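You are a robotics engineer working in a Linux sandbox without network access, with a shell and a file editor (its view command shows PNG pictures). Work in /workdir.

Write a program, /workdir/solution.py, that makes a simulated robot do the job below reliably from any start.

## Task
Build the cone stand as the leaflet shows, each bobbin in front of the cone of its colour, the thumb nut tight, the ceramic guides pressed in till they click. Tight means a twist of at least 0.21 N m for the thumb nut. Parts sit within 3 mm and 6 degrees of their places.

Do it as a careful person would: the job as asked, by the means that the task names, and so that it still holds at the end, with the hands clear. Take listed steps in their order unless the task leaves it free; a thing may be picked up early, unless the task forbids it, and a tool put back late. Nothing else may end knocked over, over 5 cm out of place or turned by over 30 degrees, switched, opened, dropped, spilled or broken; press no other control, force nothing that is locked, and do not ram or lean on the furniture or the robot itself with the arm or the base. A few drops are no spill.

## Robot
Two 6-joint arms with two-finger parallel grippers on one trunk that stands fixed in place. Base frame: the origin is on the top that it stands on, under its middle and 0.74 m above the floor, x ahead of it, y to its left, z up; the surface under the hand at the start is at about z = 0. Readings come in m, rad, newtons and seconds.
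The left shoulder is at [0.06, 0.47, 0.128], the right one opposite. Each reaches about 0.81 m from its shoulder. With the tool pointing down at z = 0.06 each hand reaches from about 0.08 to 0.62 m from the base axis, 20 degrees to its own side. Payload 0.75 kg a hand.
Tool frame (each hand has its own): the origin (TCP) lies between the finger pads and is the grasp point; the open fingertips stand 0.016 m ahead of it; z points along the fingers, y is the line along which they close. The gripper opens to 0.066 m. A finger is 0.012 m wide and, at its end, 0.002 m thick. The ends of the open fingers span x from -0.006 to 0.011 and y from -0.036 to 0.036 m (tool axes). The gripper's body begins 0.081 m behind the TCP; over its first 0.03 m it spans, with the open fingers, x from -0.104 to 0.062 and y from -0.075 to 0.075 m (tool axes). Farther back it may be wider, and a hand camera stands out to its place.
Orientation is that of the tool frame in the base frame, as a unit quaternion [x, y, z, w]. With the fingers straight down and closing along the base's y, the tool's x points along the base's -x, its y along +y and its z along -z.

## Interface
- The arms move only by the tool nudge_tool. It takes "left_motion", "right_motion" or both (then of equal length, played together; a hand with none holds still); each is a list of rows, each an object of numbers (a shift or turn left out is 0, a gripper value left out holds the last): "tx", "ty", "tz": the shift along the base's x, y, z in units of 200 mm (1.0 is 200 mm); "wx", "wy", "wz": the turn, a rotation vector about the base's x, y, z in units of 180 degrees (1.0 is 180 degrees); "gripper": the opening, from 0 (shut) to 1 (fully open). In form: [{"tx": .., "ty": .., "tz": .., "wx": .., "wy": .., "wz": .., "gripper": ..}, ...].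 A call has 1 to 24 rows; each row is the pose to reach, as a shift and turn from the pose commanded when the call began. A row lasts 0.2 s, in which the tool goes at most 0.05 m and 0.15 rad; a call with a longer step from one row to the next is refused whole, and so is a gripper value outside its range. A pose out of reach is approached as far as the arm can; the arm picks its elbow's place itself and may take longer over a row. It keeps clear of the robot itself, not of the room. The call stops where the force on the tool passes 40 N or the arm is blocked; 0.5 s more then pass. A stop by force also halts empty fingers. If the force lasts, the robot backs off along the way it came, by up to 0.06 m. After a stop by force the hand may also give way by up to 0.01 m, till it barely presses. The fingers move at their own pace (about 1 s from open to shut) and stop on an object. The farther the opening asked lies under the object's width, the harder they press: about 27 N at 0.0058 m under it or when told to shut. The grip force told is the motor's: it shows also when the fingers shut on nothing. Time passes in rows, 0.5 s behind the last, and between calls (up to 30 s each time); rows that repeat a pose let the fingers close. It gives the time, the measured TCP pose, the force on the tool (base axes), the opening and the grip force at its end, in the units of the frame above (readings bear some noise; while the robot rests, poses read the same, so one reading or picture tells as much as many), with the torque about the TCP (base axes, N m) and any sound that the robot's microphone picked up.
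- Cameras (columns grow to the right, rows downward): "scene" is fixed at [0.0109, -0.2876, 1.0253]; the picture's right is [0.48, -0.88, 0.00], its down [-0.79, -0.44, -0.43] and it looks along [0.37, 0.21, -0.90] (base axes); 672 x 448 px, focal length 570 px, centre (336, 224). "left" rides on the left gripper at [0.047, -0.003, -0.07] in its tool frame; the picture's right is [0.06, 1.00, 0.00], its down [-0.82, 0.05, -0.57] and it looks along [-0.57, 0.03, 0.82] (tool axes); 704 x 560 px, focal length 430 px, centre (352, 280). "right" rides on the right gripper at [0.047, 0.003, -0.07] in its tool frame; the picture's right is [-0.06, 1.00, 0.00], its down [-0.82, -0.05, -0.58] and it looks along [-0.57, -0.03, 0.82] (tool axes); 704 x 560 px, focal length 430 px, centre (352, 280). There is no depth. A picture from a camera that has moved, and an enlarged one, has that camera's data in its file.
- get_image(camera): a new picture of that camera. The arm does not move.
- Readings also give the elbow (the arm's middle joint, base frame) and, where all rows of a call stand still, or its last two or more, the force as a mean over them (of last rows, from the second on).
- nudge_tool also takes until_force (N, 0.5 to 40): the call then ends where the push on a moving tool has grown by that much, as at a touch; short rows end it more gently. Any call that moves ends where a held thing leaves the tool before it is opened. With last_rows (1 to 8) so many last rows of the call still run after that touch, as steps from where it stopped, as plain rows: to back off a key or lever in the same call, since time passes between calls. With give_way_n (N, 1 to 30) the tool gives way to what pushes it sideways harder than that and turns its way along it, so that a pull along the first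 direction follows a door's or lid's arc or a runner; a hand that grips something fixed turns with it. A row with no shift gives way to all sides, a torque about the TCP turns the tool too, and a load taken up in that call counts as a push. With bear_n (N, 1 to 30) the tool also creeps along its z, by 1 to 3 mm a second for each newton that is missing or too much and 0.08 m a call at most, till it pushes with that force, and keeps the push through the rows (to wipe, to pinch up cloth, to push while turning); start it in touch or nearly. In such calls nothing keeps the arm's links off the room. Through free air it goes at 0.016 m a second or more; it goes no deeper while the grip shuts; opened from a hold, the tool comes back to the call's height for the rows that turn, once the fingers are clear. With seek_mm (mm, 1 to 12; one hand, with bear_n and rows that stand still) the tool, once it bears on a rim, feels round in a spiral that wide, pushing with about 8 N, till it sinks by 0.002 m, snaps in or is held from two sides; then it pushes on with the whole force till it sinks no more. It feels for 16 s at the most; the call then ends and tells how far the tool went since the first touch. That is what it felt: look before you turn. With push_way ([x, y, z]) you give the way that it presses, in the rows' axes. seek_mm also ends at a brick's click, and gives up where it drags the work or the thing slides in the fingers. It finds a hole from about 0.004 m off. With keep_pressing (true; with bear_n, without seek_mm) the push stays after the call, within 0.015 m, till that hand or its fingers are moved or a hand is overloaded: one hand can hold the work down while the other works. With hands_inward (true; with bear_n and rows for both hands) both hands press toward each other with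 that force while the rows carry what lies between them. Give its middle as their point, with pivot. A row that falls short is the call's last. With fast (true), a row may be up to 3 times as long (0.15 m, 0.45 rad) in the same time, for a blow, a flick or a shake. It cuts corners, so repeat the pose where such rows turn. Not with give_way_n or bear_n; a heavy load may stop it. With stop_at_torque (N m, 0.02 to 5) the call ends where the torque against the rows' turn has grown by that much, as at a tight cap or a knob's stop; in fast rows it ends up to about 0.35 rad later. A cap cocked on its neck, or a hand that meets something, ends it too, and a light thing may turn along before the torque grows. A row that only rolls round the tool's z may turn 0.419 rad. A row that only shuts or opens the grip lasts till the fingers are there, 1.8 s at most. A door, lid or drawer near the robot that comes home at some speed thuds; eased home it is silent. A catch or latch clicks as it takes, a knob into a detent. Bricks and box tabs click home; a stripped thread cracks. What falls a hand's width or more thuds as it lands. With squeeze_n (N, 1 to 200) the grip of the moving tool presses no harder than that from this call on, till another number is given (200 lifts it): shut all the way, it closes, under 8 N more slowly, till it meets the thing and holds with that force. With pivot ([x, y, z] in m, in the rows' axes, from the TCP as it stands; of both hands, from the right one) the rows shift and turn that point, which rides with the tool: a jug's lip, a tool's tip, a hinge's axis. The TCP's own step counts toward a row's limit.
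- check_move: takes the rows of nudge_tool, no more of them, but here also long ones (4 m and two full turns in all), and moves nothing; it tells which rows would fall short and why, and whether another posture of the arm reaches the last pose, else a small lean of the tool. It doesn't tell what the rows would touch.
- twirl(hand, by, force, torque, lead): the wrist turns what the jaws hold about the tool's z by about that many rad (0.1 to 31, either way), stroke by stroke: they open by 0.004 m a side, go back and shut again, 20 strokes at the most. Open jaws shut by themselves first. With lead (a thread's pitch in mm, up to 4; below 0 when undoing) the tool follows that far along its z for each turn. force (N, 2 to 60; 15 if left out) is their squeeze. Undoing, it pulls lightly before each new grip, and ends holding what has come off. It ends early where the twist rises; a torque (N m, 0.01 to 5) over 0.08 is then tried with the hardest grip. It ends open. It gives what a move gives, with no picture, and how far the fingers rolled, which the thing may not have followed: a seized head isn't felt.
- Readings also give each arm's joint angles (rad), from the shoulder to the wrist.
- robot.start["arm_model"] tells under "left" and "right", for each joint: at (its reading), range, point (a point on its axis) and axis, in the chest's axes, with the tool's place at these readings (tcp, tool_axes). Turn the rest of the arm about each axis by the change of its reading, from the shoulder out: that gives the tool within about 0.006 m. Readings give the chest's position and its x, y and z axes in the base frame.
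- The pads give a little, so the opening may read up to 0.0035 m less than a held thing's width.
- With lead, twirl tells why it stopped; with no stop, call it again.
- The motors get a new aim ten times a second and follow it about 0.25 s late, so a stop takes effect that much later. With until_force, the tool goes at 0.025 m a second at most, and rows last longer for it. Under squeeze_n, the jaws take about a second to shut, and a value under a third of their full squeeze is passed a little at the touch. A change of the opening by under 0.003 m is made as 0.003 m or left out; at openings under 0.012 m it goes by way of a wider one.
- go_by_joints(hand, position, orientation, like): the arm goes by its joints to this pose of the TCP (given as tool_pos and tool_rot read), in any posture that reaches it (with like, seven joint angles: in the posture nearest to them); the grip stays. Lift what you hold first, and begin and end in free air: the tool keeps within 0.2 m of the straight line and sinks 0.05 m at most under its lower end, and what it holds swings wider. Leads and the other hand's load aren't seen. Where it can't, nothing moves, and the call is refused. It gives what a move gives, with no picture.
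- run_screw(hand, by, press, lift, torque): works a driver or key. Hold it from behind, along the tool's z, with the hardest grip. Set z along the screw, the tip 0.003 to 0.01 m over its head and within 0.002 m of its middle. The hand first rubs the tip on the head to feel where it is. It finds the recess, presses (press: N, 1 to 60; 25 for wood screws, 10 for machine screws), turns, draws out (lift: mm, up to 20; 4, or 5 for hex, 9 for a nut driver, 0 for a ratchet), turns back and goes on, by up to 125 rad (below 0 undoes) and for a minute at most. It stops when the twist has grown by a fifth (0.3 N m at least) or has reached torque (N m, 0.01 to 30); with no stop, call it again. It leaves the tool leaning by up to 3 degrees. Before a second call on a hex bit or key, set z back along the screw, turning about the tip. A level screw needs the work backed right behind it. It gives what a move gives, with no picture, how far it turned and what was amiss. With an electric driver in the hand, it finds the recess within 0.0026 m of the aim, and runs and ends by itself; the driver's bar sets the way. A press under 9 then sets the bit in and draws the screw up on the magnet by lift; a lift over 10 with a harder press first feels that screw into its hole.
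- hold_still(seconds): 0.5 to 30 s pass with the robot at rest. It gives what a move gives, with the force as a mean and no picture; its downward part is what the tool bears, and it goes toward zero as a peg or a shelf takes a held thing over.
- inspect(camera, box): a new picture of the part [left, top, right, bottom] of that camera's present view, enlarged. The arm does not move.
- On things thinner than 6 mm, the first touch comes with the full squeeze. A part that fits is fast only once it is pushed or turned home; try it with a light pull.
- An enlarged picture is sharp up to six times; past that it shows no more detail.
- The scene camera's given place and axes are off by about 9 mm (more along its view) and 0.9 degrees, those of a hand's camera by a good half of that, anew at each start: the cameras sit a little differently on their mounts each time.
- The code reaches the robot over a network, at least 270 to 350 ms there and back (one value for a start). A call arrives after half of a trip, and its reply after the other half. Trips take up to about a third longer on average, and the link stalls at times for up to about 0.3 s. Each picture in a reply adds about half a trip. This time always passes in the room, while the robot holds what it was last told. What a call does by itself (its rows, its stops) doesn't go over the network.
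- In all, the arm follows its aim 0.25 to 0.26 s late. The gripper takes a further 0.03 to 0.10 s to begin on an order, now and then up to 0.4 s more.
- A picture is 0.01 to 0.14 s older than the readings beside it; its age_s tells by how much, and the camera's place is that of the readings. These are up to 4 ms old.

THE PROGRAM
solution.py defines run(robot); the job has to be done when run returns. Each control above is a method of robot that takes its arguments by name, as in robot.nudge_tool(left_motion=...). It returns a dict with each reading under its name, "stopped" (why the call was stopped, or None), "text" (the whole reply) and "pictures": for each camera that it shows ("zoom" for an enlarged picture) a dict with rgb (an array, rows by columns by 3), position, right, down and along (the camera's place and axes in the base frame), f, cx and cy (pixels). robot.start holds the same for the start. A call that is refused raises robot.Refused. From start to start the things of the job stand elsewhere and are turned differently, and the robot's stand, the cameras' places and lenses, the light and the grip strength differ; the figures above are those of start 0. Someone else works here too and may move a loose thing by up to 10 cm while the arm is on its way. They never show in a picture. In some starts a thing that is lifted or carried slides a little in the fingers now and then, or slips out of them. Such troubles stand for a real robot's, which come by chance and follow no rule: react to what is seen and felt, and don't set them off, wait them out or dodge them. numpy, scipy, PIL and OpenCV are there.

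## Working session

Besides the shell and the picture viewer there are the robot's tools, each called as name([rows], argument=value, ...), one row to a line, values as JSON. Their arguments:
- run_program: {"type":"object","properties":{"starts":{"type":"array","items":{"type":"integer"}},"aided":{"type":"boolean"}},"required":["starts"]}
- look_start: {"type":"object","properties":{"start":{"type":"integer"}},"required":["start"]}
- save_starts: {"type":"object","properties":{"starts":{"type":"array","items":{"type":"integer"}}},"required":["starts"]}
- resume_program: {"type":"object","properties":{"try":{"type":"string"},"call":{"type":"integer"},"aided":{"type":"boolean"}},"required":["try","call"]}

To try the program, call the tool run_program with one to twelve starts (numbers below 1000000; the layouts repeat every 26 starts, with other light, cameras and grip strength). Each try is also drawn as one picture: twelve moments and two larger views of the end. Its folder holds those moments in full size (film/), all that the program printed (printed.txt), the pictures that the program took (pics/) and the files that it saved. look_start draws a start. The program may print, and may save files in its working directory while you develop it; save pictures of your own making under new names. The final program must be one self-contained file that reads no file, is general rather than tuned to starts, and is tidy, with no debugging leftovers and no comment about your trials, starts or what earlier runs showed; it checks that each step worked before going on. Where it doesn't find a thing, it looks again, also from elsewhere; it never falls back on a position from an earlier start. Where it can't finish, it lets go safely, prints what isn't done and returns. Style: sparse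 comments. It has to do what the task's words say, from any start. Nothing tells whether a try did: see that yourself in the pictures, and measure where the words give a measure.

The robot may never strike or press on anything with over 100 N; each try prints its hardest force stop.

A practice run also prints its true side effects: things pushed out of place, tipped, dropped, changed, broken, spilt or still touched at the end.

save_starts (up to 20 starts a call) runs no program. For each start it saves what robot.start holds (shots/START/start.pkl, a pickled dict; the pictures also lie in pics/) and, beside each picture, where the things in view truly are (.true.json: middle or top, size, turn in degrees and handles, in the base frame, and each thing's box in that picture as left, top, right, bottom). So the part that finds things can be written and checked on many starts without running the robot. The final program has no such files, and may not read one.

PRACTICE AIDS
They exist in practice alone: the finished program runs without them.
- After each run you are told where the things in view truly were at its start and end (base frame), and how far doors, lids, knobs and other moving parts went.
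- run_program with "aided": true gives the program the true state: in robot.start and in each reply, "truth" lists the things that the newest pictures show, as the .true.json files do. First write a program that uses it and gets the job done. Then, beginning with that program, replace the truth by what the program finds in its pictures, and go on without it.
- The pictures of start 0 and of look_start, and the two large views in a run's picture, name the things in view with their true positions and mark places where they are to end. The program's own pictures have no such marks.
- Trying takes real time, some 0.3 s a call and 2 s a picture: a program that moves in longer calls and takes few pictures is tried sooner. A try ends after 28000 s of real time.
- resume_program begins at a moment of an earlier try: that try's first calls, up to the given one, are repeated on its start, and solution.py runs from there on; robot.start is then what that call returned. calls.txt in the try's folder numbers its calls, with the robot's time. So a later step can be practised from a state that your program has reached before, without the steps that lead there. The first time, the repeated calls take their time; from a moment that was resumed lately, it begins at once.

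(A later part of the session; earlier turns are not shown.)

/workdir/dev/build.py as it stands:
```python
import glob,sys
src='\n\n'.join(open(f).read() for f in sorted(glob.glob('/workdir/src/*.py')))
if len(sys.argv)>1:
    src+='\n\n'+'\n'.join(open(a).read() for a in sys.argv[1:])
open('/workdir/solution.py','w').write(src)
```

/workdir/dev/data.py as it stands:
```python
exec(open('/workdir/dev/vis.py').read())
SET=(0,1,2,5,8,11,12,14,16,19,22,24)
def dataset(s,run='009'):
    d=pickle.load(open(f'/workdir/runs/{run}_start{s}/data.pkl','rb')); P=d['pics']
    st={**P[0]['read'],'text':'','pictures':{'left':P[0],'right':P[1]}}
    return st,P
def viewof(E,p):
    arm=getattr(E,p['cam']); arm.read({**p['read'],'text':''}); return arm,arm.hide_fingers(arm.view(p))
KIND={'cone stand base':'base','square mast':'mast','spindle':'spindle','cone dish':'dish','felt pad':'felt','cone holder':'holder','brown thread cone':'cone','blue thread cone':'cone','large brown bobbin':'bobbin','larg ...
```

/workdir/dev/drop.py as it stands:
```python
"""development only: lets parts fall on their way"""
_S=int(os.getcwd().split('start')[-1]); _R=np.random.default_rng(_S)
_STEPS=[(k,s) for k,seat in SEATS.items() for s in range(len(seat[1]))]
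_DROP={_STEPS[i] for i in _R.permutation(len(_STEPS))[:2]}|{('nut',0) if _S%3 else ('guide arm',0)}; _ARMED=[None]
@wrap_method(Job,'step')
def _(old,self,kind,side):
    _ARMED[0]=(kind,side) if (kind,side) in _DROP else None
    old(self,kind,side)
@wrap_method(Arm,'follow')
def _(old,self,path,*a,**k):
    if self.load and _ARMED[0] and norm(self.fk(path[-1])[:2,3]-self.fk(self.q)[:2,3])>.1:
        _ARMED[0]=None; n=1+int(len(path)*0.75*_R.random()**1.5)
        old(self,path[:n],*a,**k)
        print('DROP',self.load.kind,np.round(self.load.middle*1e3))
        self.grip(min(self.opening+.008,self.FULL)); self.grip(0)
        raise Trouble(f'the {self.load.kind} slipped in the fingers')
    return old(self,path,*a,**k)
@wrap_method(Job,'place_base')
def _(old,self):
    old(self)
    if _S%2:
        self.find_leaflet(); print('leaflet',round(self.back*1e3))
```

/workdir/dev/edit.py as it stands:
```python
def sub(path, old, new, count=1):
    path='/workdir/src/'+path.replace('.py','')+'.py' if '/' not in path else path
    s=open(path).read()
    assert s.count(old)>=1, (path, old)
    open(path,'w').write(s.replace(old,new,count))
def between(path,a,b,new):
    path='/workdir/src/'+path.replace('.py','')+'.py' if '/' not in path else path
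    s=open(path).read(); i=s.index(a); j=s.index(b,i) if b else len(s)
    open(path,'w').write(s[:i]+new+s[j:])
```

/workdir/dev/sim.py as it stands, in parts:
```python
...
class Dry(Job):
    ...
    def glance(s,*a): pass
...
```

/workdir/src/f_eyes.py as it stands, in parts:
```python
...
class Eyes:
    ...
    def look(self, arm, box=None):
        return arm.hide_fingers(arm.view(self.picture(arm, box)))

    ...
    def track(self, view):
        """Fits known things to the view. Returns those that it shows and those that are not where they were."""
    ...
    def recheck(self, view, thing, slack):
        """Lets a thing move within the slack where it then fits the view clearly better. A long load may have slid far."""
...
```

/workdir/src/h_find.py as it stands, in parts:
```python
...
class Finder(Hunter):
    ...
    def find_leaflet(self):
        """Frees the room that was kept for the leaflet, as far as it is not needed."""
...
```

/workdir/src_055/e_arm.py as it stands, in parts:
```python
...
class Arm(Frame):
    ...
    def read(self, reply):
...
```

```bash
cd /workdir; cat dev/sim.py | head -90
```

```text
"""kinematic dry run: no pictures, perfect belief; tests planning and routing"""
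exec(open('/workdir/dev/vis.py').read()); sys.path.insert(0,'/workdir/dev'); from lay import truth
exec(open('/workdir/dev/data.py').read().split('def dataset')[0].split('\n',1)[1]); 
KIND={'cone stand base':'base','square mast':'mast','spindle':'spindle','cone dish':'dish','felt pad':'felt','cone holder':'holder','brown thread cone':'cone','blue thread cone':'cone','large brown bobbin':'bobbin','large blue bobbin':'bobbin','guide arm':'guide arm','thick washer':'washer','thumb nut':'nut'}
rng=np.random.default_rng(0); OUT=[]; J=None
def follow(self,path,grip=None,learn=True,**k):
    if grip is not None: self.opening=grip
    if learn:
        r=min(J.way_room(self,q,self.opening) for q in path[len(path)//6:len(path)*5//6+1]) if len(path)>8 else 1
        if r<-0.003 and J.moving: OUT.append(f'HIT{r*1e3:.0f}')
    self.q=path[-1]+rng.normal(size=6)*.0007; self.parked=False; self.command=self.fk(self.q)
def grip(self,opening,**k): self.opening=opening if opening>0 else J.width
Arm.follow=follow; Arm.grip=grip
class V: pass
class Dry(Job):
    moving=False; width=.028
    def refresh(s,arm): v=V(); v.shown=list(s.things); return v
    def glance(s,*a): pass
    def travel(s,*a):
        s.moving=True
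        try: return super().travel(*a)
        finally: s.moving=False
    def see_load(s,arm):
        if rng.random()<.15: arm.load.local=pose(TIP)@shifted(np.eye(4),rng.normal(size=6)*[.001,0,.001,0,.03,0])@pose(-TIP)@arm.load.local
    def take_up(s,arm,part): s.width=HOLDS[part.kind][1]*MM; super().take_up(arm,part)
    def choose(s,part,seat,f):
        t=time.time(); r=super().choose(part,seat,f); h=r[1][0]
        OUT.append(f'{part.kind[:3]}{np.arctan2(-h[2,0],-h[2,2])/DEG:.0f}'+('' if r[0] is part.arm else '*')+('' if r[2] is seat else '>up' if r[2].T[2,2]>.9 else '>lie')+('' if r[1][1]>.01 else 't')+(f'({time.time()-t:.0f}s)' if time.time()-t>5 else ''))
        return r
    def screw_down(s,arm,nut,seat): nut.put(seat.at(),doubt(0),seat.parent); s.open_and_rise(s.right,.043); return .3
    def press(s,arm,g,seat): super().press(arm,g,seat); arm.clicked=True
    def slide_base(s,way): s.width=.028; super().slide_base(way); s.base.put(way[-1],doubt(0)); OUT.append(f'slide{len(way)*8}')
def print_(*a): OUT.append('['+' '.join(map(str,a)).replace('; trying again','')+']')
import builtins; print=print_
def world(s):
    global J
    st=pickle.load(open(f'/workdir/shots/{s}/start.pkl','rb')); J=Dry(Fake(st))
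    T=truth(s); g=lambda n:[t for t in T if n in t['name']]
    b=g('base')[0]; J.base.put(flat_pose(*b['centre'][:2],0,b['yaw']*DEG),doubt(0)); J.base.arm=J.right
    sp=sorted(g('spindle'),key=lambda t:t['centre'][0])[0]; L=flat_pose(*sp['centre'][:2],0,(sp['yaw']-90)*DEG)@pose((0,.09,0))
    m=g('mast')[0]; R=flat_pose(*m['centre'][:2],0,(m['yaw']+90)*DEG)@pose((-.075,.07,0))
    used=set()
    for arm,X in ((J.left,L),(J.right,R)):
        tray=J.trays[arm]; tray.put(X,doubt(0)); tray.arm=arm; rest=[]
        for n,(kind,x,y,z,turn) in enumerate(TRAYS[tray.kind]):
            p=J.add(kind); p.arm=arm; p.home=(x,y,z); p.put(X@flat_pose(x*MM,y*MM,z*MM,turn*DEG),doubt(0),tray); p.colour=SIDES[n%2] if kind=='cone' else SIDES[1-n%2]
            c=[i for i,t in enumerate(T) if KIND.get(t['name'])==kind and norm(t['centre']-p.middle)<.005]
            if c: used.add(c[0])
            else: rest.append(p)
        for p in rest:
            c=[i for i,t in enumerate(T) if KIND.get(t['name'])==p.kind and i not in used]
            if c:
                t=T[c[0]]; used.add(c[0])
                if t['tilt']>60: p.put(resting(p.shape,rng.uniform(-3.14,3.14),TILTS[p.kind][1]*DEG,*t['centre'][:2],J.level_at(*t['centre'][:2])),doubt(0))
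                else: p.put(pose(t['centre']-p.shape.centre),doubt(0))
    J.back=max(J.back,max(apply(t.T,t.shape.skin)[:,0].max() for t in J.known())+.005)
    for a in J.arms: a.follow(J.lifted(a,a.q,.26) or [a.q],a.FULL)
    return J
def scatter(p,reach=.1,lie=.6):
    for _ in range(200):
        x,y=p.middle[:2]+rng.uniform(-reach,reach,2); tilts=TILTS.get(p.kind,(0,)); tilt=rng.choice(tilts[1:]) if len(tilts)>1 and (rng.random()<lie or p.kind in SLENDER) else 0
        T=resting(p.shape,rng.uniform(-3.14,3.14),tilt*DEG,x,y,J.level_at(x,y))
        if J.room(apply(T,p.shape.skin)+EZ*.002,ignore=[p])>.0015: p.put(T,doubt(0)); OUT.append(f'<{p.kind} {x:.2f} {y:.2f} {tilt:.0f}>'); return
if __name__=='__main__':
  mode=sys.argv[1]; rng=np.random.default_rng(int(sys.argv[2]))
  for s in [int(a) for a in sys.argv[3:]] or range(26):
    t0=time.time(); OUT.clear(); world(s)
    loose=[t for t in J.things if not t.large]
    if mode=='g':
        for p in loose:
            if p.kind in('guide','holder'): scatter(p,.1,.8)
    if mode=='r':
        for i in rng.permutation(len(loose))[:4]: scatter(loose[i],.12)
    try: J.place_base(); OUT.append(f'c{J.base_cost(J.base.T):.2f}'); J.build()
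    except (Lost,Trouble) as e: OUT.append(f'STOP {e}')
    J.withdraw()
    o=[x for i,x in enumerate(OUT) if i==0 or x!=OUT[i-1] or x[0]!='[']
    builtins.print(s,f'{time.time()-t0:.0f}s',*o,flush=True)
```

```bash
cd /workdir; export OMP_NUM_THREADS=1; python3 - <<'E'
exec(open('/workdir/dev/edit.py').read())
sub('/workdir/dev/sim.py',"    def glance(s,*a): pass\n","    def glance(s,*a): pass\n    def look(s,*a): OUT.append('peek')\n    def recheck(s,*a): pass\n    def track(s,*a): pass\n    def find_leaflet(s): pass\n")
E
(timeout 550 python3 dev/sim.py n 1 0 1 2 3 4 5 6 7 8 9 10 11 12 > /tmp/a.txt 2>&1 &  timeout 550 python3 dev/sim.py n 1 13 14 15 16 17 18 19 20 21 22 23 24 25 > /tmp/b.txt 2>&1; wait); cat /tmp/a.txt /tmp/b.txt | cut -c1-230
```

```text
0 29s slide160 c0.59 bob-15 bob8 spi15 spi23 dis15 dis30 fel15 fel23 hol15 hol23 con23 con30 mas-0 gui8 peek was8 nut-0 gui-0 gui8
1 28s slide160 c0.59 bob15 bob8 spi23 spi15 dis30 dis15 fel23 fel15 hol23 hol15 con30 con23 mas-0 gui8 peek was8 nut-0 gui8 gui-0
2 28s slide168 c0.57 bob8 bob-0 spi15 spi15 dis23 dis23 fel23 fel15 hol23 hol60 con23 con23 mas-0 gui-0 peek was8 nut-0 gui-0 gui15
3 30s slide304 c0.60 bob15 bob8 spi15 spi23 dis23 dis38 fel15 fel30 hol23 hol30 con23 con30 mas-0 gui8 peek was8 nut-0 gui15 gui-0
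4 35s slide224 c0.59 bob8 bob8 spi15 spi23 dis23 dis30 fel15 fel23 hol23 hol30 con23 con30 mas-0 gui-0 peek was8 nut-0 gui-0 gui8
5 59s slide152 c0.59 bob-0 bob8 spi15 spi23 dis23 dis23 fel15 fel23 hol23 hol-68*>lie(15s) hol60t con23 con30 mas-0 gui-0 peek was-0 nut-0 gui-0 gui8
6 34s slide128 c0.57 bob8 bob-0 spi15 spi15 dis23 dis23 fel23 fel23 hol98>lie(8s) hol60t hol23 con23 con23 mas-0 gui8 peek was8 nut-0 gui-0 gui15
7 24s slide256 c0.64 bob8 bob-0 spi23 spi15 dis30 dis8 fel23 fel-0 hol30 hol-0 con30 con-0 mas-0 gui-0 peek was8 nut-0 gui-0 gui23
8 23s slide152 c0.62 bob8 bob8 spi-0 spi23 dis8 dis30 fel-0 fel30 hol60 hol30 con8 con38 mas-0 gui8 peek was8 nut-0 gui15 gui-0
9 35s slide232 c0.59 bob8 bob-0 spi-0 spi23 dis8 dis23 fel8 fel23 hol8 hol23 con15 con30 mas-0 gui8 peek was8 nut-0 gui23 gui-0
10 25s slide240 c0.63 bob15 bob8 spi8 spi23 dis8 dis30 fel-0 fel23 hol-0 hol30 con-0 con30 mas-0 gui8 peek was8 nut-0 gui23 gui-0
11 20s slide144 c0.59 bob8 bob8 spi15 spi23 dis15 dis23 fel15 fel23 hol60 hol23 con23 con30 mas-0 gui8 peek was8 nut-0 gui-0 gui8
12 19s slide192 c0.60 bob15 bob8 spi23 spi15 dis30 dis15 fel23 fel15 hol30 hol15 con30 con23 mas-0 gui-0 peek was-0 nut-0 gui8 gui-0
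13 27s slide152 c0.57 bob15 bob8 spi15 spi15 dis23 dis23 fel23 fel23 hol23 hol23 con23 con23 mas-0 gui8 peek was8 nut-0 gui8 gui-0
14 29s slide160 c0.57 bob8 bob8 spi15 spi15 dis23 dis23 fel23 fel23 hol23 hol23 con23 con23 mas-0 gui-0 peek was8 nut-0 gui-0 gui15
15 30s slide224 c0.57 bob15 bob8 spi15 spi15 dis23 dis23 fel23 fel23 hol23 hol23 con23 con23 mas-0 gui-0 peek was-0 nut-0 gui-0 gui15
16 28s slide112 c0.57 bob15 bob-0 spi15 spi15 dis15 dis23 fel15 fel23 hol23 hol23 con23 con30 mas-0 gui8 peek was8 nut-0 gui15 gui-0
17 26s slide128 c0.62 bob8 bob8 spi-0 spi30 dis8 dis30 fel-0 fel30 hol-0 hol30 con8 con38 mas-0 gui-0 peek was8 nut-0 gui8 gui-0
18 30s slide152 c0.58 bob15 bob8 spi15 spi15 dis23 dis23 fel23 fel15 hol23 hol23 con30 con23 mas-0 gui8 peek was8 nut-0 gui8 gui-0
19 27s slide192 c0.62 bob15 bob8 spi-0 spi23 dis8 dis30 fel-0 fel30 hol-0 hol60 con8 con30 mas-0 gui8 peek was8 nut-0 gui15 gui-0
20 29s slide280 c0.59 bob8 bob8 spi8 spi23 dis8 dis30 fel8 fel23 hol15 hol30 con15 con30 mas-0 gui8 peek was8 nut-0 gui-0 gui8
21 22s slide128 c0.62 bob-0 bob15 spi30 spi-0 dis30 dis-0 fel30 fel-0 hol30 hol-0 con38 con8 mas-0 gui8 peek was8 nut-0 gui-0 gui15
22 21s slide128 c0.57 bob15 bob8 spi15 spi15 dis23 dis23 fel23 fel23 hol60t hol23 con23 con23 mas-0 gui8 peek was8 nut-0 gui8 gui-0
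23 21s slide120 c0.61 bob8 bob8 spi-0 spi23 dis8 dis30 fel8 fel30 hol8 hol30 con8 con30 mas-0 gui8 peek was8 nut-0 gui8 gui-0
24 24s slide168 c0.60 bob15 bob8 spi23 spi23 dis30 dis23 fel30 fel23 hol60 hol23 con30 con23 mas-0 gui-0 peek was8 nut-0 gui8 gui-0
25 29s slide192 c0.59 bob15 bob8 spi23 spi15 dis30 dis15 fel23 fel8 hol30 hol15 con30 con15 mas-0 gui-0 peek was-0 nut-0 gui8 gui-0
```

```bash
cd /workdir; python3 dev/build.py dev/hook.py dev/drop.py
```

```text
(no output)
```

run_program(starts=[340,341,342,343,344,345,346,347,348,349,350,351])

```text
start 340: the program ran to its end; ended at 1548 s after 778 calls; force stops 0; side effects: none; picture: runs/057_start340/film.png
truly, at the start (base frame, m): cone stand base middle [0.367, -0.016, 0.021], turned 22.0 degrees; square mast middle [0.439, -0.385, 0.121], turned -96.0 degrees; spindle middle [0.355, 0.14, 0.062], turned 90.0 degrees; cone dish middle [0.355, 0.315, 0.015], turned 90.0 degrees; felt pad middle [0.273, 0.212, 0.02], turned 90.0 degrees; cone holder middle [0.274, 0.391, 0.011], turned -33.0 degrees; brown thread cone middle [0.44, 0.225, 0.05], turned 90.0 degrees; large brown bobbin middle [0.363, -0.392, 0.015], turned 84.0 degrees; spindle middle [0.435, 0.14, 0.062], turned 90.0 degrees; cone dish middle [0.355, 0.225, 0.015], turned 90.0 degrees; felt pad middle [0.273, 0.134, 0.02], turned 90.0 degrees; cone holder middle [0.277, 0.278, 0.027], turned 90.0 degrees; blue thread cone middle [0.44, 0.315, 0.05], turned 90.0 degrees; large blue bobbin middle [0.355, -0.324, 0.015], turned -10.0 degrees; guide arm middle [0.297, -0.3, 0.022], turned -96.0 degrees; thumb nut middle [0.429, -0.244, 0.018], turned -10.0 degrees
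truly, at the end (base frame, m): cone stand base middle [0.223, -0.077, 0.021], turned 21.0 degrees; square mast middle [0.219, -0.068, 0.126], turned 21.0 degrees; brown thread cone middle [0.156, -0.092, 0.083], turned 0.0 degrees; large brown bobbin middle [0.215, -0.128, 0.02], turned -180.0 degrees; spindle middle [0.283, -0.043, 0.067], turned 115.0 degrees; cone dish middle [0.156, -0.092, 0.037], turned -18.0 degrees; blue thread cone middle [0.282, -0.044, 0.083], turned 125.0 degrees; large blue bobbin middle [0.263, -0.11, 0.02], turned 51.0 degrees; guide arm middle [0.219, -0.068, 0.218], turned 21.0 degrees; thumb nut middle [0.219, -0.068, 0.236], turned 34.0 degrees; ceramic thread guide middle [0.282, -0.043, 0.224], turned 111.0 degrees; ceramic thread guide middle [0.156, -0.092, 0.224], turned 133.0 degrees; flannel middle [0.297, 0.496, 0.018], its own corners [[0.316, 0.485, 0.001], [0.22, 0.517, 0.001], [0.353, 0.424, 0.024], [0.426, 0.438, 0.005]], 26% lying open; mast parts board middle [0.363, -0.309, 0.02], turned -96.0 degrees; spindle parts board middle [0.352, 0.232, 0.016], turned -90.0 degrees
[138] DROP spindle [285. -45. 153.]
[140] the spindle slipped in the fingers; trying again
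[226] the spindle does not go in; trying again
[514] DROP guide arm [ 294. -303.  166.]
[515] >> nudge_tool None thud
[516] the guide arm slipped in the fingers; trying again
[608] DROP nut [ 419. -227.  149.]
[609] >> nudge_tool None thud
[610] the nut slipped in the fingers; trying again
[708] twist 0.34
[773] skew 0.4
[775] skew 0.5
[777] skew 0.5
[778] The cone stand is built.

start 341: the program ran to its end; ended at 1339 s after 643 calls; force stops 0; side effects: none; picture: runs/057_start341/film.png
truly, at the start (base frame, m): cone stand base middle [0.403, -0.11, 0.021], turned -95.0 degrees; square mast middle [0.445, -0.459, 0.121], turned -90.0 degrees; spindle middle [0.342, 0.103, 0.062], turned 91.0 degrees; cone dish middle [0.338, 0.278, 0.015], turned 91.0 degrees; felt pad middle [0.258, 0.173, 0.02], turned 91.0 degrees; cone holder middle [0.231, 0.306, 0.027], turned -141.0 degrees; brown thread cone middle [0.425, 0.19, 0.05], turned 91.0 degrees; large brown bobbin middle [0.37, -0.474, 0.015], turned 90.0 degrees; spindle middle [0.422, 0.105, 0.062], turned 91.0 degrees; cone dish middle [0.34, 0.188, 0.015], turned 91.0 degrees; felt pad middle [0.26, 0.095, 0.02], turned 91.0 degrees; cone holder middle [0.277, 0.245, 0.027], turned 64.0 degrees; blue thread cone middle [0.423, 0.28, 0.05], turned 91.0 degrees; large blue bobbin middle [0.37, -0.419, 0.015], turned 90.0 degrees; guide arm middle [0.295, -0.389, 0.022], turned -90.0 degrees; thick washer middle [0.44, -0.384, 0.019], turned 90.0 degrees
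truly, at the end (base frame, m): cone stand base middle [0.192, -0.07, 0.021], turned -138.0 degrees; square mast middle [0.199, -0.078, 0.126], turned -46.0 degrees; cone dish middle [0.148, -0.123, 0.037], turned 66.0 degrees; brown thread cone middle [0.249, -0.033, 0.083], turned 60.0 degrees; large brown bobbin middle [0.182, -0.02, 0.02], turned -162.0 degrees; spindle middle [0.148, -0.123, 0.067], turned -15.0 degrees; cone dish middle [0.25, -0.033, 0.037], turned 68.0 degrees; blue thread cone middle [0.147, -0.123, 0.083], turned 64.0 degrees; large blue bobbin middle [0.143, -0.054, 0.02], turned 147.0 degrees; guide arm middle [0.199, -0.078, 0.218], turned -138.0 degrees; thumb nut middle [0.199, -0.078, 0.236], turned -8.0 degrees; ceramic thread guide middle [0.148, -0.123, 0.224], turned 140.0 degrees; ceramic thread guide middle [0.249, -0.032, 0.224], turned 81.0 degrees; flannel middle [0.296, 0.445, 0.021], its own corners [[0.317, 0.435, 0.001], [0.221, 0.467, 0.001], [0.352, 0.372, 0.029], [0.426, 0.388, 0.005]], 25% lying open; mast parts board middle [0.361, -0.389, 0.02], turned -90.0 degrees; spindle parts board middle [0.339, 0.194, 0.016], turned -89.0 degrees
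[53] leaflet 519
[136] DROP spindle [422.  36. 130.]
[138] the spindle slipped in the fingers; trying again
[427] DROP washer [ 440. -381.  118.]
[428] >> nudge_tool None thud
[429] the washer slipped in the fingers; trying again
[466] DROP nut [ 340. -144.  198.]
[467] >> nudge_tool None thud
[468] the nut slipped in the fingers; trying again
[570] twist 0.32
[629] skew -1.8
[640] skew 0.3
[642] skew 0.3
[643] The cone stand is built.

start 342: the program ran to its end; ended at 1394 s after 682 calls; force stops 0; side effects: none; picture: runs/057_start342/film.png
truly, at the start (base frame, m): cone stand base middle [0.37, -0.153, 0.021], turned 44.0 degrees; square mast middle [0.444, -0.5, 0.121], turned -93.0 degrees; spindle middle [0.355, 0.04, 0.062], turned 90.0 degrees; cone dish middle [0.355, 0.215, 0.015], turned 90.0 degrees; felt pad middle [0.273, 0.112, 0.02], turned 90.0 degrees; cone holder middle [0.277, 0.235, 0.027], turned 90.0 degrees; brown thread cone middle [0.454, 0.091, 0.05], turned -65.0 degrees; large brown bobbin middle [0.368, -0.51, 0.015], turned 87.0 degrees; spindle middle [0.435, 0.04, 0.062], turned 90.0 degrees; cone dish middle [0.355, 0.125, 0.015], turned 90.0 degrees; felt pad middle [0.273, 0.034, 0.02], turned 90.0 degrees; cone holder middle [0.277, 0.178, 0.027], turned 90.0 degrees; blue thread cone middle [0.44, 0.215, 0.05], turned 90.0 degrees; large blue bobbin middle [0.371, -0.455, 0.015], turned 87.0 degrees; guide arm middle [0.298, -0.421, 0.022], turned -93.0 degrees; thick washer middle [0.443, -0.424, 0.019], turned 87.0 degrees
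truly, at the end (base frame, m): cone stand base middle [0.209, -0.09, 0.021], turned 7.0 degrees; square mast middle [0.208, -0.08, 0.126], turned 8.0 degrees; cone dish middle [0.275, -0.072, 0.037], turned 116.0 degrees; felt pad middle [0.275, -0.072, 0.039], turned 124.0 degrees; brown thread cone middle [0.14, -0.09, 0.083], turned -97.0 degrees; large brown bobbin middle [0.189, -0.138, 0.02], turned 94.0 degrees; spindle middle [0.276, -0.072, 0.067], turned 67.0 degrees; cone dish middle [0.141, -0.088, 0.037], turned 120.0 degrees; felt pad middle [0.141, -0.088, 0.039], turned 81.0 degrees; blue thread cone middle [0.275, -0.072, 0.083], turned 79.0 degrees; large blue bobbin middle [0.241, -0.131, 0.02], turned 138.0 degrees; guide arm middle [0.208, -0.08, 0.218], turned 6.0 degrees; thick washer middle [0.208, -0.08, 0.225], turned 115.0 degrees; thumb nut middle [0.208, -0.08, 0.236], turned 76.0 degrees; ceramic thread guide middle [0.275, -0.072, 0.224], turned 137.0 degrees; ceramic thread guide middle [0.14, -0.088, 0.224], turned 157.0 degrees
[58] DROP bobbin [ 373. -390.  154.]
[59] >> nudge_tool None thud
[60] the bobbin slipped in the fingers; trying again
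[268] DROP felt [289.   0. 143.]
[269] >> nudge_tool None thud
[270] the felt slipped in the fingers; trying again
[441] DROP guide arm [ 296. -419.  140.]
[442] >> nudge_tool None thud
[443] the guide arm slipped in the fingers; trying again
[599] twist 0.36
[665] skew -1.3
[677] skew -0.6
[679] skew -0.5
[681] skew -0.6
[682] The cone stand is built.

start 343: the program ran to its end; ended at 1105 s after 392 calls; force stops 0; side effects: none; picture: runs/057_start343/film.png
truly, at the start (base frame, m): cone stand base middle [0.357, -0.152, 0.021], turned 6.0 degrees; square mast middle [0.424, -0.476, 0.121], turned -91.0 degrees; spindle middle [0.355, 0.04, 0.062], turned 90.0 degrees; cone dish middle [0.355, 0.215, 0.015], turned 90.0 degrees; felt pad middle [0.273, 0.112, 0.02], turned 90.0 degrees; cone holder middle [0.28, 0.196, 0.027], turned 34.0 degrees; brown thread cone middle [0.44, 0.125, 0.05], turned 90.0 degrees; large brown bobbin middle [0.349, -0.489, 0.015], turned 89.0 degrees; spindle middle [0.435, 0.04, 0.062], turned 90.0 degrees; cone dish middle [0.355, 0.125, 0.015], turned 90.0 degrees; felt pad middle [0.273, 0.034, 0.02], turned 90.0 degrees; cone holder middle [0.507, 0.015, 0.011], turned 79.0 degrees; blue thread cone middle [0.44, 0.215, 0.05], turned 90.0 degrees; large blue bobbin middle [0.35, -0.434, 0.015], turned 89.0 degrees; guide arm middle [0.275, -0.402, 0.022], turned -91.0 degrees; thick washer middle [0.421, -0.401, 0.019], turned 89.0 degrees
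truly, at the end (base frame, m): cone stand base middle [0.236, -0.089, 0.021], turned 7.0 degrees; square mast middle [0.422, -0.476, 0.121], turned -92.0 degrees; spindle middle [0.292, 0.087, 0.014], turned 75.0 degrees; cone dish middle [0.355, 0.215, 0.015], turned 90.0 degrees; felt pad middle [0.274, 0.113, 0.021], turned 89.0 degrees; cone holder middle [0.28, 0.196, 0.027], turned 34.0 degrees; brown thread cone middle [0.44, 0.125, 0.05], turned 90.0 degrees; large brown bobbin middle [0.215, -0.137, 0.02], turned -45.0 degrees; spindle middle [0.435, 0.04, 0.062], turned 90.0 degrees; cone dish middle [0.355, 0.125, 0.015], turned 90.0 degrees; felt pad middle [0.272, 0.034, 0.02], turned 87.0 degrees; cone holder middle [0.507, 0.015, 0.011], turned 79.0 degrees; blue thread cone middle [0.44, 0.215, 0.05], turned 90.0 degrees; large blue bobbin middle [0.268, -0.131, 0.02], turned 138.0 degrees; guide arm middle [0.274, -0.402, 0.022], turned -92.0 degrees; thick washer middle [0.419, -0.401, 0.019], turned 88.0 degrees
[110] leaflet 518
[121] DROP bobbin [ 337. -493.  178.]
[122] >> nudge_tool None thud
[123] the bobbin slipped in the fingers; trying again
[215] DROP spindle [350.  37. 131.]
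[217] the spindle slipped in the fingers; trying again
[242] the fingers closed to 0 mm on the spindle; trying again
[263] no hand can get at the spindle; trying again
[281] no hand can get at the spindle; trying again
[299] no hand can get at the spindle; trying again
[317] no hand can get at the spindle; trying again
[335] no hand can get at the spindle; trying again
[353] no hand can get at the spindle; trying again
[371] no hand can get at the spindle; trying again
[389] no hand can get at the spindle; trying again
[391] Stopped: the spindle could not be fitted
[392] Not done: spindle 1 is not fitted; spindle 2 is not fitted; dish 1 is not fitted; dish 2 is not fitted; felt 1 is not fitted; felt 2 is not fitted; holder 1 is not fitted; holder 2 is not fitted; cone 1 is not fitted; cone 2 is not fitted; mast 1 is not fitted; guide arm 1 is not fitted; washer 1 is not fitted; nut 1 is not fitted; guide 1 is not fitted; guide 2 is not fitted

start 344: the program ran to its end; ended at 1608 s after 762 calls; force stops 0; side effects: none; picture: runs/057_start344/film.png
truly, at the start (base frame, m): cone stand base middle [0.337, -0.046, 0.021], turned 20.0 degrees; square mast middle [0.448, -0.396, 0.121], turned -90.0 degrees; spindle middle [0.333, 0.124, 0.062], turned 83.0 degrees; cone dish middle [0.353, 0.298, 0.015], turned 83.0 degrees; felt pad middle [0.26, 0.205, 0.02], turned 83.0 degrees; cone holder middle [0.293, 0.371, 0.011], turned -5.0 degrees; brown thread cone middle [0.427, 0.199, 0.05], turned 83.0 degrees; large brown bobbin middle [0.373, -0.411, 0.015], turned 90.0 degrees; spindle middle [0.413, 0.115, 0.062], turned 83.0 degrees; cone dish middle [0.343, 0.209, 0.015], turned 83.0 degrees; felt pad middle [0.251, 0.128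, 0.02], turned 83.0 degrees; cone holder middle [0.282, 0.302, 0.027], turned -102.0 degrees; blue thread cone middle [0.438, 0.288, 0.05], turned 83.0 degrees; large blue bobbin middle [0.363, -0.339, 0.015], turned 136.0 degrees; guide arm middle [0.298, -0.326, 0.022], turned -90.0 degrees; thick washer middle [0.443, -0.321, 0.019], turned 90.0 degrees
truly, at the end (base frame, m): cone stand base middle [0.222, -0.08, 0.021], turned 19.0 degrees; square mast middle [0.219, -0.07, 0.126], turned 19.0 degrees; cone dish middle [0.284, -0.049, 0.037], turned -41.0 degrees; brown thread cone middle [0.155, -0.092, 0.083], turned -41.0 degrees; large brown bobbin middle [0.212, -0.131, 0.02], turned -168.0 degrees; spindle middle [0.284, -0.048, 0.067], turned 67.0 degrees; cone dish middle [0.155, -0.092, 0.037], turned -24.0 degrees; blue thread cone middle [0.284, -0.048, 0.083], turned 89.0 degrees; large blue bobbin middle [0.262, -0.114, 0.02], turned 37.0 degrees; guide arm middle [0.219, -0.07, 0.218], turned -161.0 degrees; thick washer middle [0.219, -0.07, 0.225], turned 108.0 degrees; thumb nut middle [0.219, -0.07, 0.236], turned 76.0 degrees; ceramic thread guide middle [0.284, -0.049, 0.224], turned 121.0 degrees; ceramic thread guide middle [0.155, -0.092, 0.224], turned 150.0 degrees; flannel middle [0.298, 0.497, 0.018], its own corners [[0.317, 0.485, 0.001], [0.221, 0.517, 0.001], [0.353, 0.423, 0.026], [0.426, 0.438, 0.005]], 26% lying open; mast parts board middle [0.366, -0.326, 0.02], turned -90.0 degrees
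[90] DROP bobbin [ 348. -262.   57.]
[92] the bobbin slipped in the fingers; trying again
[282] DROP felt [245. 128. 113.]
[283] >> nudge_tool None thud
[284] the felt slipped in the fingers; trying again
[545] DROP nut [ 431. -226.  149.]
[546] >> nudge_tool None thud
[547] the nut slipped in the fingers; trying again
[669] twist 0.35
[757] skew 0.1
[759] skew 0.1
[761] skew 0.1
[762] The cone stand is built.

start 345: the program ran to its end; ended at 1364 s after 664 calls; force stops 0; side effects: none; picture: runs/057_start345/film.png
truly, at the start (base frame, m): cone stand base middle [0.341, -0.158, 0.021], turned 93.0 degrees; square mast middle [0.422, -0.505, 0.121], turned -94.0 degrees; spindle middle [0.355, 0.04, 0.062], turned 90.0 degrees; cone dish middle [0.355, 0.215, 0.015], turned 90.0 degrees; felt pad middle [0.273, 0.112, 0.02], turned 90.0 degrees; cone holder middle [0.251, 0.252, 0.027], turned 26.0 degrees; brown thread cone middle [0.44, 0.125, 0.05], turned 90.0 degrees; large brown bobbin middle [0.346, -0.515, 0.015], turned 86.0 degrees; spindle middle [0.435, 0.04, 0.062], turned 90.0 degrees; cone dish middle [0.355, 0.125, 0.015], turned 90.0 degrees; felt pad middle [0.273, 0.034, 0.02], turned 90.0 degrees; cone holder middle [0.277, 0.178, 0.027], turned 90.0 degrees; blue thread cone middle [0.44, 0.215, 0.05], turned 90.0 degrees; large blue bobbin middle [0.334, -0.458, 0.015], turned -147.0 degrees; guide arm middle [0.277, -0.425, 0.022], turned -94.0 degrees; thick washer middle [0.422, -0.43, 0.019], turned 86.0 degrees
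truly, at the end (base frame, m): cone stand base middle [0.159, -0.058, 0.021], turned 92.0 degrees; square mast middle [0.149, -0.058, 0.126], turned 4.0 degrees; cone dish middle [0.146, 0.01, 0.037], turned 16.0 degrees; felt pad middle [0.145, 0.011, 0.039], turned 96.0 degrees; brown thread cone middle [0.151, -0.126, 0.083], turned 10.0 degrees; large brown bobbin middle [0.204, -0.082, 0.02], turned -173.0 degrees; spindle middle [0.146, 0.01, 0.067], turned 62.0 degrees; cone dish middle [0.151, -0.126, 0.037], turned -24.0 degrees; felt pad middle [0.152, -0.127, 0.039], turned 24.0 degrees; blue thread cone middle [0.146, 0.011, 0.083], turned 18.0 degrees; large blue bobbin middle [0.203, -0.03, 0.02], turned -82.0 degrees; guide arm middle [0.149, -0.058, 0.218], turned -87.0 degrees; thick washer middle [0.149, -0.058, 0.225], turned 139.0 degrees; thumb nut middle [0.149, -0.058, 0.236], turned 112.0 degrees; ceramic thread guide middle [0.145, 0.01, 0.224], turned 86.0 degrees; ceramic thread guide middle [0.152, -0.126, 0.224], turned 174.0 degrees
[53] leaflet 533
[187] DROP dish [357. 221.  88.]
[189] the dish slipped in the fingers; trying again
[404] DROP guide arm [ 316. -348.  109.]
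[406] the guide arm slipped in the fingers; trying again
[566] twist 0.32
[648] skew -1.7
[656] skew 0.4
[658] skew 0.4
[660] skew 0.4
[663] skew 0.3
[664] The cone stand is built.

start 346: the program ran to its end; ended at 1588 s after 743 calls; force stops 0; side effects: none; picture: runs/057_start346/film.png
truly, at the start (base frame, m): cone stand base middle [0.318, -0.109, 0.021], turned -89.0 degrees; square mast middle [0.428, -0.453, 0.121], turned -94.0 degrees; spindle middle [0.355, 0.09, 0.062], turned 90.0 degrees; cone dish middle [0.357, 0.298, 0.015], turned -176.0 degrees; felt pad middle [0.273, 0.162, 0.02], turned 90.0 degrees; cone holder middle [0.262, 0.34, 0.011], turned 178.0 degrees; brown thread cone middle [0.44, 0.175, 0.05], turned 90.0 degrees; large brown bobbin middle [0.352, -0.462, 0.015], turned 86.0 degrees; spindle middle [0.435, 0.09, 0.062], turned 90.0 degrees; cone dish middle [0.355, 0.175, 0.015], turned 90.0 degrees; felt pad middle [0.273, 0.084, 0.02], turned 90.0 degrees; cone holder middle [0.265, 0.252, 0.027], turned -104.0 degrees; blue thread cone middle [0.44, 0.265, 0.05], turned 90.0 degrees; large blue bobbin middle [0.356, -0.407, 0.015], turned 86.0 degrees; guide arm middle [0.283, -0.372, 0.022], turned -94.0 degrees; thick washer middle [0.428, -0.378, 0.019], turned 86.0 degrees
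truly, at the end (base frame, m): cone stand base middle [0.188, -0.057, 0.021], turned -70.0 degrees; square mast middle [0.198, -0.054, 0.126], turned 19.0 degrees; cone dish middle [0.22, -0.118, 0.037], turned -179.0 degrees; felt pad middle [0.221, -0.118, 0.039], turned -1.0 degrees; brown thread cone middle [0.175, 0.01, 0.083], turned 64.0 degrees; large brown bobbin middle [0.137, -0.048, 0.02], turned -154.0 degrees; spindle middle [0.221, -0.118, 0.067], turned 31.0 degrees; cone dish middle [0.174, 0.01, 0.037], turned 62.0 degrees; blue thread cone middle [0.221, -0.117, 0.083], turned 20.0 degrees; large blue bobbin middle [0.155, -0.097, 0.02], turned 160.0 degrees; guide arm middle [0.197, -0.054, 0.218], turned -70.0 degrees; thick washer middle [0.198, -0.053, 0.225], turned 143.0 degrees; thumb nut middle [0.198, -0.054, 0.236], turned 106.0 degrees; ceramic thread guide middle [0.221, -0.117, 0.224], turned -165.0 degrees; ceramic thread guide middle [0.174, 0.01, 0.224], turned 23.0 degrees; flannel middle [0.297, 0.445, 0.017], its own corners [[0.317, 0.435, 0.001], [0.218, 0.462, 0.001], [0.353, 0.376, 0.026], [0.426, 0.388, 0.005]], 25% lying open
[298] DROP holder [295. 305. 198.]
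[299] >> nudge_tool None thud
[300] the holder slipped in the fingers; trying again
[480] DROP nut [ 416. -241.  125.]
[481] >> nudge_tool None thud
[482] the nut slipped in the fingers; trying again
[645] twist 0.34
[694] DROP guide [ 345. -319.  183.]
[695] >> nudge_tool None thud
[696] the guide slipped in the fingers; trying again
[729] skew 1.5
[738] skew 0.3
[740] skew 0.3
[742] skew 0.2
[743] The cone stand is built.

start 347: the program ran to its end; ended at 1021 s after 476 calls; force stops 0; side effects: none; picture: runs/057_start347/film.png
truly, at the start (base frame, m): cone stand base middle [0.342, -0.068, 0.021], turned -92.0 degrees; square mast middle [0.435, -0.4, 0.121], turned -90.0 degrees; spindle middle [0.335, 0.144, 0.062], turned 75.0 degrees; cone dish middle [0.391, 0.345, 0.015], turned 173.0 degrees; felt pad middle [0.274, 0.234, 0.02], turned 75.0 degrees; cone holder middle [0.31, 0.352, 0.027], turned 75.0 degrees; brown thread cone middle [0.439, 0.204, 0.05], turned 75.0 degrees; large brown bobbin middle [0.36, -0.415, 0.015], turned 90.0 degrees; spindle middle [0.412, 0.123, 0.062], turned 75.0 degrees; cone dish middle [0.357, 0.226, 0.015], turned 75.0 degrees; felt pad middle [0.254, 0.159, 0.02], turned 75.0 degrees; cone holder middle [0.295, 0.297, 0.027], turned 75.0 degrees; blue thread cone middle [0.462, 0.291, 0.05], turned 75.0 degrees; large blue bobbin middle [0.374, -0.354, 0.015], turned 128.0 degrees; guide arm middle [0.285, -0.33, 0.022], turned -90.0 degrees; thick washer middle [0.43, -0.325, 0.019], turned 90.0 degrees
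truly, at the end (base frame, m): cone stand base middle [0.204, -0.046, 0.021], turned -134.0 degrees; square mast middle [0.211, -0.053, 0.126], turned -43.0 degrees; cone dish middle [0.164, -0.102, 0.037], turned 56.0 degrees; felt pad middle [0.164, -0.102, 0.039], turned 107.0 degrees; brown thread cone middle [0.258, -0.005, 0.083], turned 38.0 degrees; large brown bobbin middle [0.189, 0.003, 0.02], turned -160.0 degrees; spindle middle [0.164, -0.103, 0.067], turned 55.0 degrees; cone dish middle [0.258, -0.004, 0.037], turned 37.0 degrees; blue thread cone middle [0.165, -0.102, 0.083], turned -47.0 degrees; large blue bobbin middle [0.153, -0.034, 0.02], turned -148.0 degrees; guide arm middle [0.271, -0.14, 0.009], turned -127.0 degrees; thick washer middle [0.429, -0.325, 0.019], turned 90.0 degrees; thumb nut middle [0.429, -0.255, 0.018], turned 90.0 degrees; ceramic thread guide middle [0.359, -0.25, 0.019], turned 90.0 degrees; ceramic thread guide middle [0.359, -0.305, 0.019], turned 90.0 degrees; flannel middle [0.296, 0.495, 0.021], its own corners [[0.317, 0.485, 0.001], [0.221, 0.517, 0.001], [0.352, 0.422, 0.029], [0.426, 0.438, 0.005]], 25% lying open
[48] leaflet 530
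[397] DROP guide arm [ 273. -143.  231.]
[398] >> nudge_tool None thud
[399] the guide arm slipped in the fingers; trying again
[409] no hand can get at the guide arm; trying again
[417] no hand can get at the guide arm; trying again
[425] no hand can get at the guide arm; trying again
[433] no hand can get at the guide arm; trying again
[441] no hand can get at the guide arm; trying again
[449] no hand can get at the guide arm; trying again
[457] no hand can get at the guide arm; trying again
[465] no hand can get at the guide arm; trying again
[473] no hand can get at the guide arm; trying again
[475] Stopped: the guide arm could not be fitted
[476] Not done: guide arm 1 is not fitted; washer 1 is not fitted; nut 1 is not fitted; guide 1 is not fitted; guide 2 is not fitted

start 348: the program ran to its end; ended at 1395 s after 656 calls; force stops 0; side effects: none; picture: runs/057_start348/film.png
truly, at the start (base frame, m): cone stand base middle [0.321, -0.152, 0.021], turned -99.0 degrees; square mast middle [0.449, -0.509, 0.121], turned -91.0 degrees; spindle middle [0.355, 0.04, 0.062], turned 90.0 degrees; cone dish middle [0.355, 0.215, 0.015], turned 90.0 degrees; felt pad middle [0.273, 0.112, 0.02], turned 90.0 degrees; cone holder middle [0.277, 0.235, 0.027], turned 90.0 degrees; brown thread cone middle [0.44, 0.125, 0.05], turned 90.0 degrees; large brown bobbin middle [0.373, -0.522, 0.015], turned 89.0 degrees; spindle middle [0.435, 0.04, 0.062], turned 90.0 degrees; cone dish middle [0.355, 0.125, 0.015], turned 90.0 degrees; felt pad middle [0.273, 0.034, 0.02], turned 90.0 degrees; cone holder middle [0.277, 0.178, 0.027], turned 90.0 degrees; blue thread cone middle [0.44, 0.215, 0.05], turned 90.0 degrees; large blue bobbin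 middle [0.387, -0.457, 0.015], turned 24.0 degrees; guide arm middle [0.3, -0.436, 0.022], turned -91.0 degrees; thick washer middle [0.445, -0.434, 0.019], turned 89.0 degrees
truly, at the end (base frame, m): cone stand base middle [0.169, -0.061, 0.021], turned -80.0 degrees; square mast middle [0.179, -0.059, 0.126], turned 13.0 degrees; cone dish middle [0.191, -0.126, 0.037], turned -71.0 degrees; brown thread cone middle [0.166, 0.008, 0.083], turned 52.0 degrees; large brown bobbin middle [0.12, -0.044, 0.02], turned 128.0 degrees; spindle middle [0.191, -0.125, 0.067], turned 52.0 degrees; cone dish middle [0.166, 0.008, 0.037], turned 54.0 degrees; blue thread cone middle [0.191, -0.126, 0.083], turned 96.0 degrees; large blue bobbin middle [0.129, -0.095, 0.02], turned 95.0 degrees; guide arm middle [0.179, -0.059, 0.218], turned -79.0 degrees; thick washer middle [0.179, -0.058, 0.225], turned 90.0 degrees; thumb nut middle [0.179, -0.059, 0.236], turned 13.0 degrees; ceramic thread guide middle [0.191, -0.126, 0.224], turned 136.0 degrees; ceramic thread guide middle [0.166, 0.008, 0.224], turned 90.0 degrees; flannel middle [0.296, 0.395, 0.021], its own corners [[0.317, 0.385, 0.001], [0.221, 0.417, 0.001], [0.352, 0.322, 0.029], [0.426, 0.338, 0.005]], 25% lying open; mast parts board middle [0.366, -0.437, 0.02], turned -91.0 degrees
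[223] DROP felt [267. 110. 168.]
[224] >> nudge_tool None thud
[225] the felt slipped in the fingers; trying again
[240] the fingers closed to 31 mm on the felt; trying again
[396] DROP guide arm [ 288. -173.  224.]
[397] >> nudge_tool None thud
[398] the guide arm slipped in the fingers; trying again
[441] DROP washer [ 406. -238.  142.]
[442] >> nudge_tool None thud
[443] the washer slipped in the fingers; trying again
[582] twist 0.37
[642] skew -2.2
[651] skew 0.4
[653] skew 0.4
[655] skew 0.4
[656] The cone stand is built.

start 349: the program ran to its end; ended at 1537 s after 757 calls; force stops 0; side effects: none; picture: runs/057_start349/film.png
truly, at the start (base frame, m): cone stand base middle [0.35, -0.132, 0.021], turned 9.0 degrees; square mast middle [0.435, -0.492, 0.121], turned -82.0 degrees; spindle middle [0.349, 0.04, 0.062], turned 91.0 degrees; cone dish middle [0.347, 0.215, 0.015], turned 91.0 degrees; felt pad middle [0.266, 0.111, 0.02], turned 91.0 degrees; cone holder middle [0.265, 0.28, 0.011], turned -176.0 degrees; brown thread cone middle [0.433, 0.126, 0.05], turned 91.0 degrees; large brown bobbin middle [0.363, -0.517, 0.015], turned 98.0 degrees; spindle middle [0.429, 0.041, 0.062], turned 91.0 degrees; cone dish middle [0.348, 0.125, 0.015], turned 91.0 degrees; felt pad middle [0.267, 0.033, 0.02], turned 91.0 degrees; cone holder middle [0.288, 0.187, 0.027], turned -17.0 degrees; blue thread cone middle [0.432, 0.216, 0.05], turned 91.0 degrees; large blue bobbin middle [0.355, -0.463, 0.015], turned 98.0 degrees; guide arm middle [0.277, -0.443, 0.022], turned -82.0 degrees; thick washer middle [0.42, -0.418, 0.019], turned 98.0 degrees
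truly, at the end (base frame, m): cone stand base middle [0.233, -0.083, 0.021], turned 3.0 degrees; square mast middle [0.233, -0.073, 0.126], turned 3.0 degrees; cone dish middle [0.301, -0.069, 0.037], turned -63.0 degrees; brown thread cone middle [0.165, -0.077, 0.083], turned 14.0 degrees; large brown bobbin middle [0.209, -0.13, 0.02], turned -76.0 degrees; spindle middle [0.301, -0.07, 0.067], turned 65.0 degrees; cone dish middle [0.165, -0.077, 0.037], turned -25.0 degrees; blue thread cone middle [0.3, -0.07, 0.083], turned 49.0 degrees; large blue bobbin middle [0.261, -0.127, 0.02], turned -135.0 degrees; guide arm middle [0.232, -0.073, 0.218], turned 3.0 degrees; thick washer middle [0.233, -0.073, 0.225], turned 151.0 degrees; thumb nut middle [0.232, -0.073, 0.236], turned -157.0 degrees; ceramic thread guide middle [0.3, -0.07, 0.224], turned -22.0 degrees; ceramic thread guide middle [0.165, -0.077, 0.224], turned 160.0 degrees; flannel middle [0.297, 0.397, 0.016], its own corners [[0.317, 0.385, 0.001], [0.22, 0.416, 0.001], [0.352, 0.323, 0.028], [0.426, 0.338, 0.005]], 26% lying open; mast parts board middle [0.344, -0.432, 0.02], turned -82.0 degrees
[50] leaflet 503
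[179] DROP dish [269.  12. 127.]
[181] the dish slipped in the fingers; trying again
[388] DROP cone [403. 100. 192.]
[390] the cone slipped in the fingers; trying again
[541] DROP nut [ 395. -274.  149.]
[542] >> nudge_tool None thud
[543] the nut slipped in the fingers; trying again
[675] twist 0.31
[750] skew -0.2
[752] skew 0.1
[754] skew 0.1
[756] skew 0.1
[757] The cone stand is built.

start 350: the program ran to its end; ended at 1408 s after 665 calls; force stops 0; side effects: none; picture: runs/057_start350/film.png
truly, at the start (base frame, m): cone stand base middle [0.361, -0.199, 0.021], turned 173.0 degrees; square mast middle [0.449, -0.505, 0.121], turned -89.0 degrees; spindle middle [0.344, 0.042, 0.062], turned 84.0 degrees; cone dish middle [0.362, 0.216, 0.015], turned 84.0 degrees; felt pad middle [0.27, 0.122, 0.02], turned 84.0 degrees; cone holder middle [0.287, 0.244, 0.027], turned 84.0 degrees; brown thread cone middle [0.437, 0.118, 0.05], turned 84.0 degrees; large brown bobbin middle [0.374, -0.521, 0.015], turned 91.0 degrees; spindle middle [0.423, 0.034, 0.062], turned 84.0 degrees; cone dish middle [0.353, 0.127, 0.015], turned 84.0 degrees; felt pad middle [0.261, 0.045, 0.02], turned 84.0 degrees; cone holder middle [0.281, 0.187, 0.027], turned 84.0 degrees; blue thread cone middle [0.463, 0.24, 0.05], turned -138.0 degrees; large blue bobbin middle [0.373, -0.466, 0.015], turned 91.0 degrees; guide arm middle [0.298, -0.437, 0.022], turned -89.0 degrees; thick washer middle [0.443, -0.43, 0.019], turned 91.0 degrees
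truly, at the end (base frame, m): cone stand base middle [0.226, -0.072, 0.021], turned 172.0 degrees; square mast middle [0.225, -0.082, 0.126], turned -8.0 degrees; cone dish middle [0.158, -0.072, 0.037], turned 87.0 degrees; felt pad middle [0.158, -0.072, 0.039], turned 108.0 degrees; brown thread cone middle [0.292, -0.092, 0.083], turned 28.0 degrees; large brown bobbin middle [0.258, -0.031, 0.02], turned -165.0 degrees; cone dish middle [0.292, -0.092, 0.037], turned 8.0 degrees; blue thread cone middle [0.159, -0.07, 0.083], turned 52.0 degrees; large blue bobbin middle [0.207, -0.024, 0.02], turned 140.0 degrees; guide arm middle [0.225, -0.082, 0.218], turned 172.0 degrees; thick washer middle [0.225, -0.083, 0.225], turned 67.0 degrees; thumb nut middle [0.225, -0.082, 0.236], turned 124.0 degrees; ceramic thread guide middle [0.158, -0.073, 0.224], turned 137.0 degrees; ceramic thread guide middle [0.292, -0.092, 0.224], turned 137.0 degrees; flannel middle [0.296, 0.395, 0.021], its own corners [[0.317, 0.385, 0.001], [0.221, 0.417, 0.001], [0.352, 0.322, 0.029], [0.426, 0.338, 0.005]], 25% lying open; mast parts board middle [0.363, -0.437, 0.02], turned -89.0 degrees
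[240] DROP felt [264.  45.  89.]
[242] the felt slipped in the fingers; trying again
[367] DROP cone [469. 236. 194.]
[368] >> nudge_tool None thud
[369] the cone slipped in the fingers; trying again
[439] the mast does not show where it should be; trying again
[504] DROP nut [ 440. -364.   87.]
[506] the nut slipped in the fingers; trying again
[600] twist 0.32
[660] skew -0.1
[662] skew 0.1
[664] skew 0.1
[665] The cone stand is built.

start 351: the program ran to its end; ended at 1599 s after 745 calls; force stops 0; side effects: none; picture: runs/057_start351/film.png
truly, at the start (base frame, m): cone stand base middle [0.37, -0.066, 0.021], turned -178.0 degrees; square mast middle [0.436, -0.397, 0.121], turned -93.0 degrees; spindle middle [0.355, 0.14, 0.062], turned 90.0 degrees; cone dish middle [0.355, 0.315, 0.015], turned 90.0 degrees; felt pad middle [0.273, 0.212, 0.02], turned 90.0 degrees; cone holder middle [0.246, 0.354, 0.027], turned -126.0 degrees; brown thread cone middle [0.44, 0.225, 0.05], turned 90.0 degrees; large brown bobbin middle [0.361, -0.408, 0.015], turned 87.0 degrees; spindle middle [0.435, 0.14, 0.062], turned 90.0 degrees; cone dish middle [0.355, 0.225, 0.015], turned 90.0 degrees; felt pad middle [0.273, 0.134, 0.02], turned 90.0 degrees; cone holder middle [0.277, 0.278, 0.027], turned 90.0 degrees; blue thread cone middle [0.44, 0.315, 0.05], turned 90.0 degrees; large blue bobbin middle [0.363, -0.353, 0.015], turned 87.0 degrees; guide arm middle [0.29, -0.32, 0.022], turned -93.0 degrees; thick washer middle [0.435, -0.322, 0.019], turned 87.0 degrees
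truly, at the end (base frame, m): cone stand base middle [0.222, -0.056, 0.021], turned -171.0 degrees; square mast middle [0.224, -0.066, 0.126], turned 6.0 degrees; cone dish middle [0.157, -0.076, 0.037], turned 90.0 degrees; brown thread cone middle [0.291, -0.054, 0.083], turned -178.0 degrees; large brown bobbin middle [0.242, -0.007, 0.02], turned -167.0 degrees; spindle middle [0.157, -0.076, 0.067], turned 56.0 degrees; cone dish middle [0.291, -0.055, 0.037], turned -35.0 degrees; felt pad middle [0.291, -0.055, 0.039], turned 162.0 degrees; blue thread cone middle [0.157, -0.076, 0.083], turned -3.0 degrees; large blue bobbin middle [0.19, -0.015, 0.02], turned 156.0 degrees; guide arm middle [0.224, -0.065, 0.218], turned 9.0 degrees; thumb nut middle [0.224, -0.066, 0.236], turned 66.0 degrees; ceramic thread guide middle [0.157, -0.076, 0.224], turned 133.0 degrees; ceramic thread guide middle [0.291, -0.055, 0.224], turned 127.0 degrees; flannel middle [0.296, 0.495, 0.021], its own corners [[0.317, 0.485, 0.001], [0.221, 0.517, 0.001], [0.352, 0.422, 0.029], [0.426, 0.438, 0.005]], 25% lying open; mast parts board middle [0.357, -0.324, 0.02], turned -93.0 degrees
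[48] leaflet 504
[173] DROP dish [357. 220. 109.]
[175] the dish slipped in the fingers; trying again
[245] DROP felt [271. 132. 113.]
[247] the felt slipped in the fingers; trying again
[366] >> nudge_tool stopped in row 5 (left hand): the held thing left the tool; the commanded p None
[366] the cone slipped in the fingers; trying again
[491] DROP guide arm [ 292. -207.  218.]
[492] >> nudge_tool None thud
[493] the guide arm slipped in the fingers; trying again
[657] twist 0.32
[732] skew 2.1
[740] skew -0.2
[742] skew -0.2
[744] skew -0.2
[745] The cone stand is built.
```

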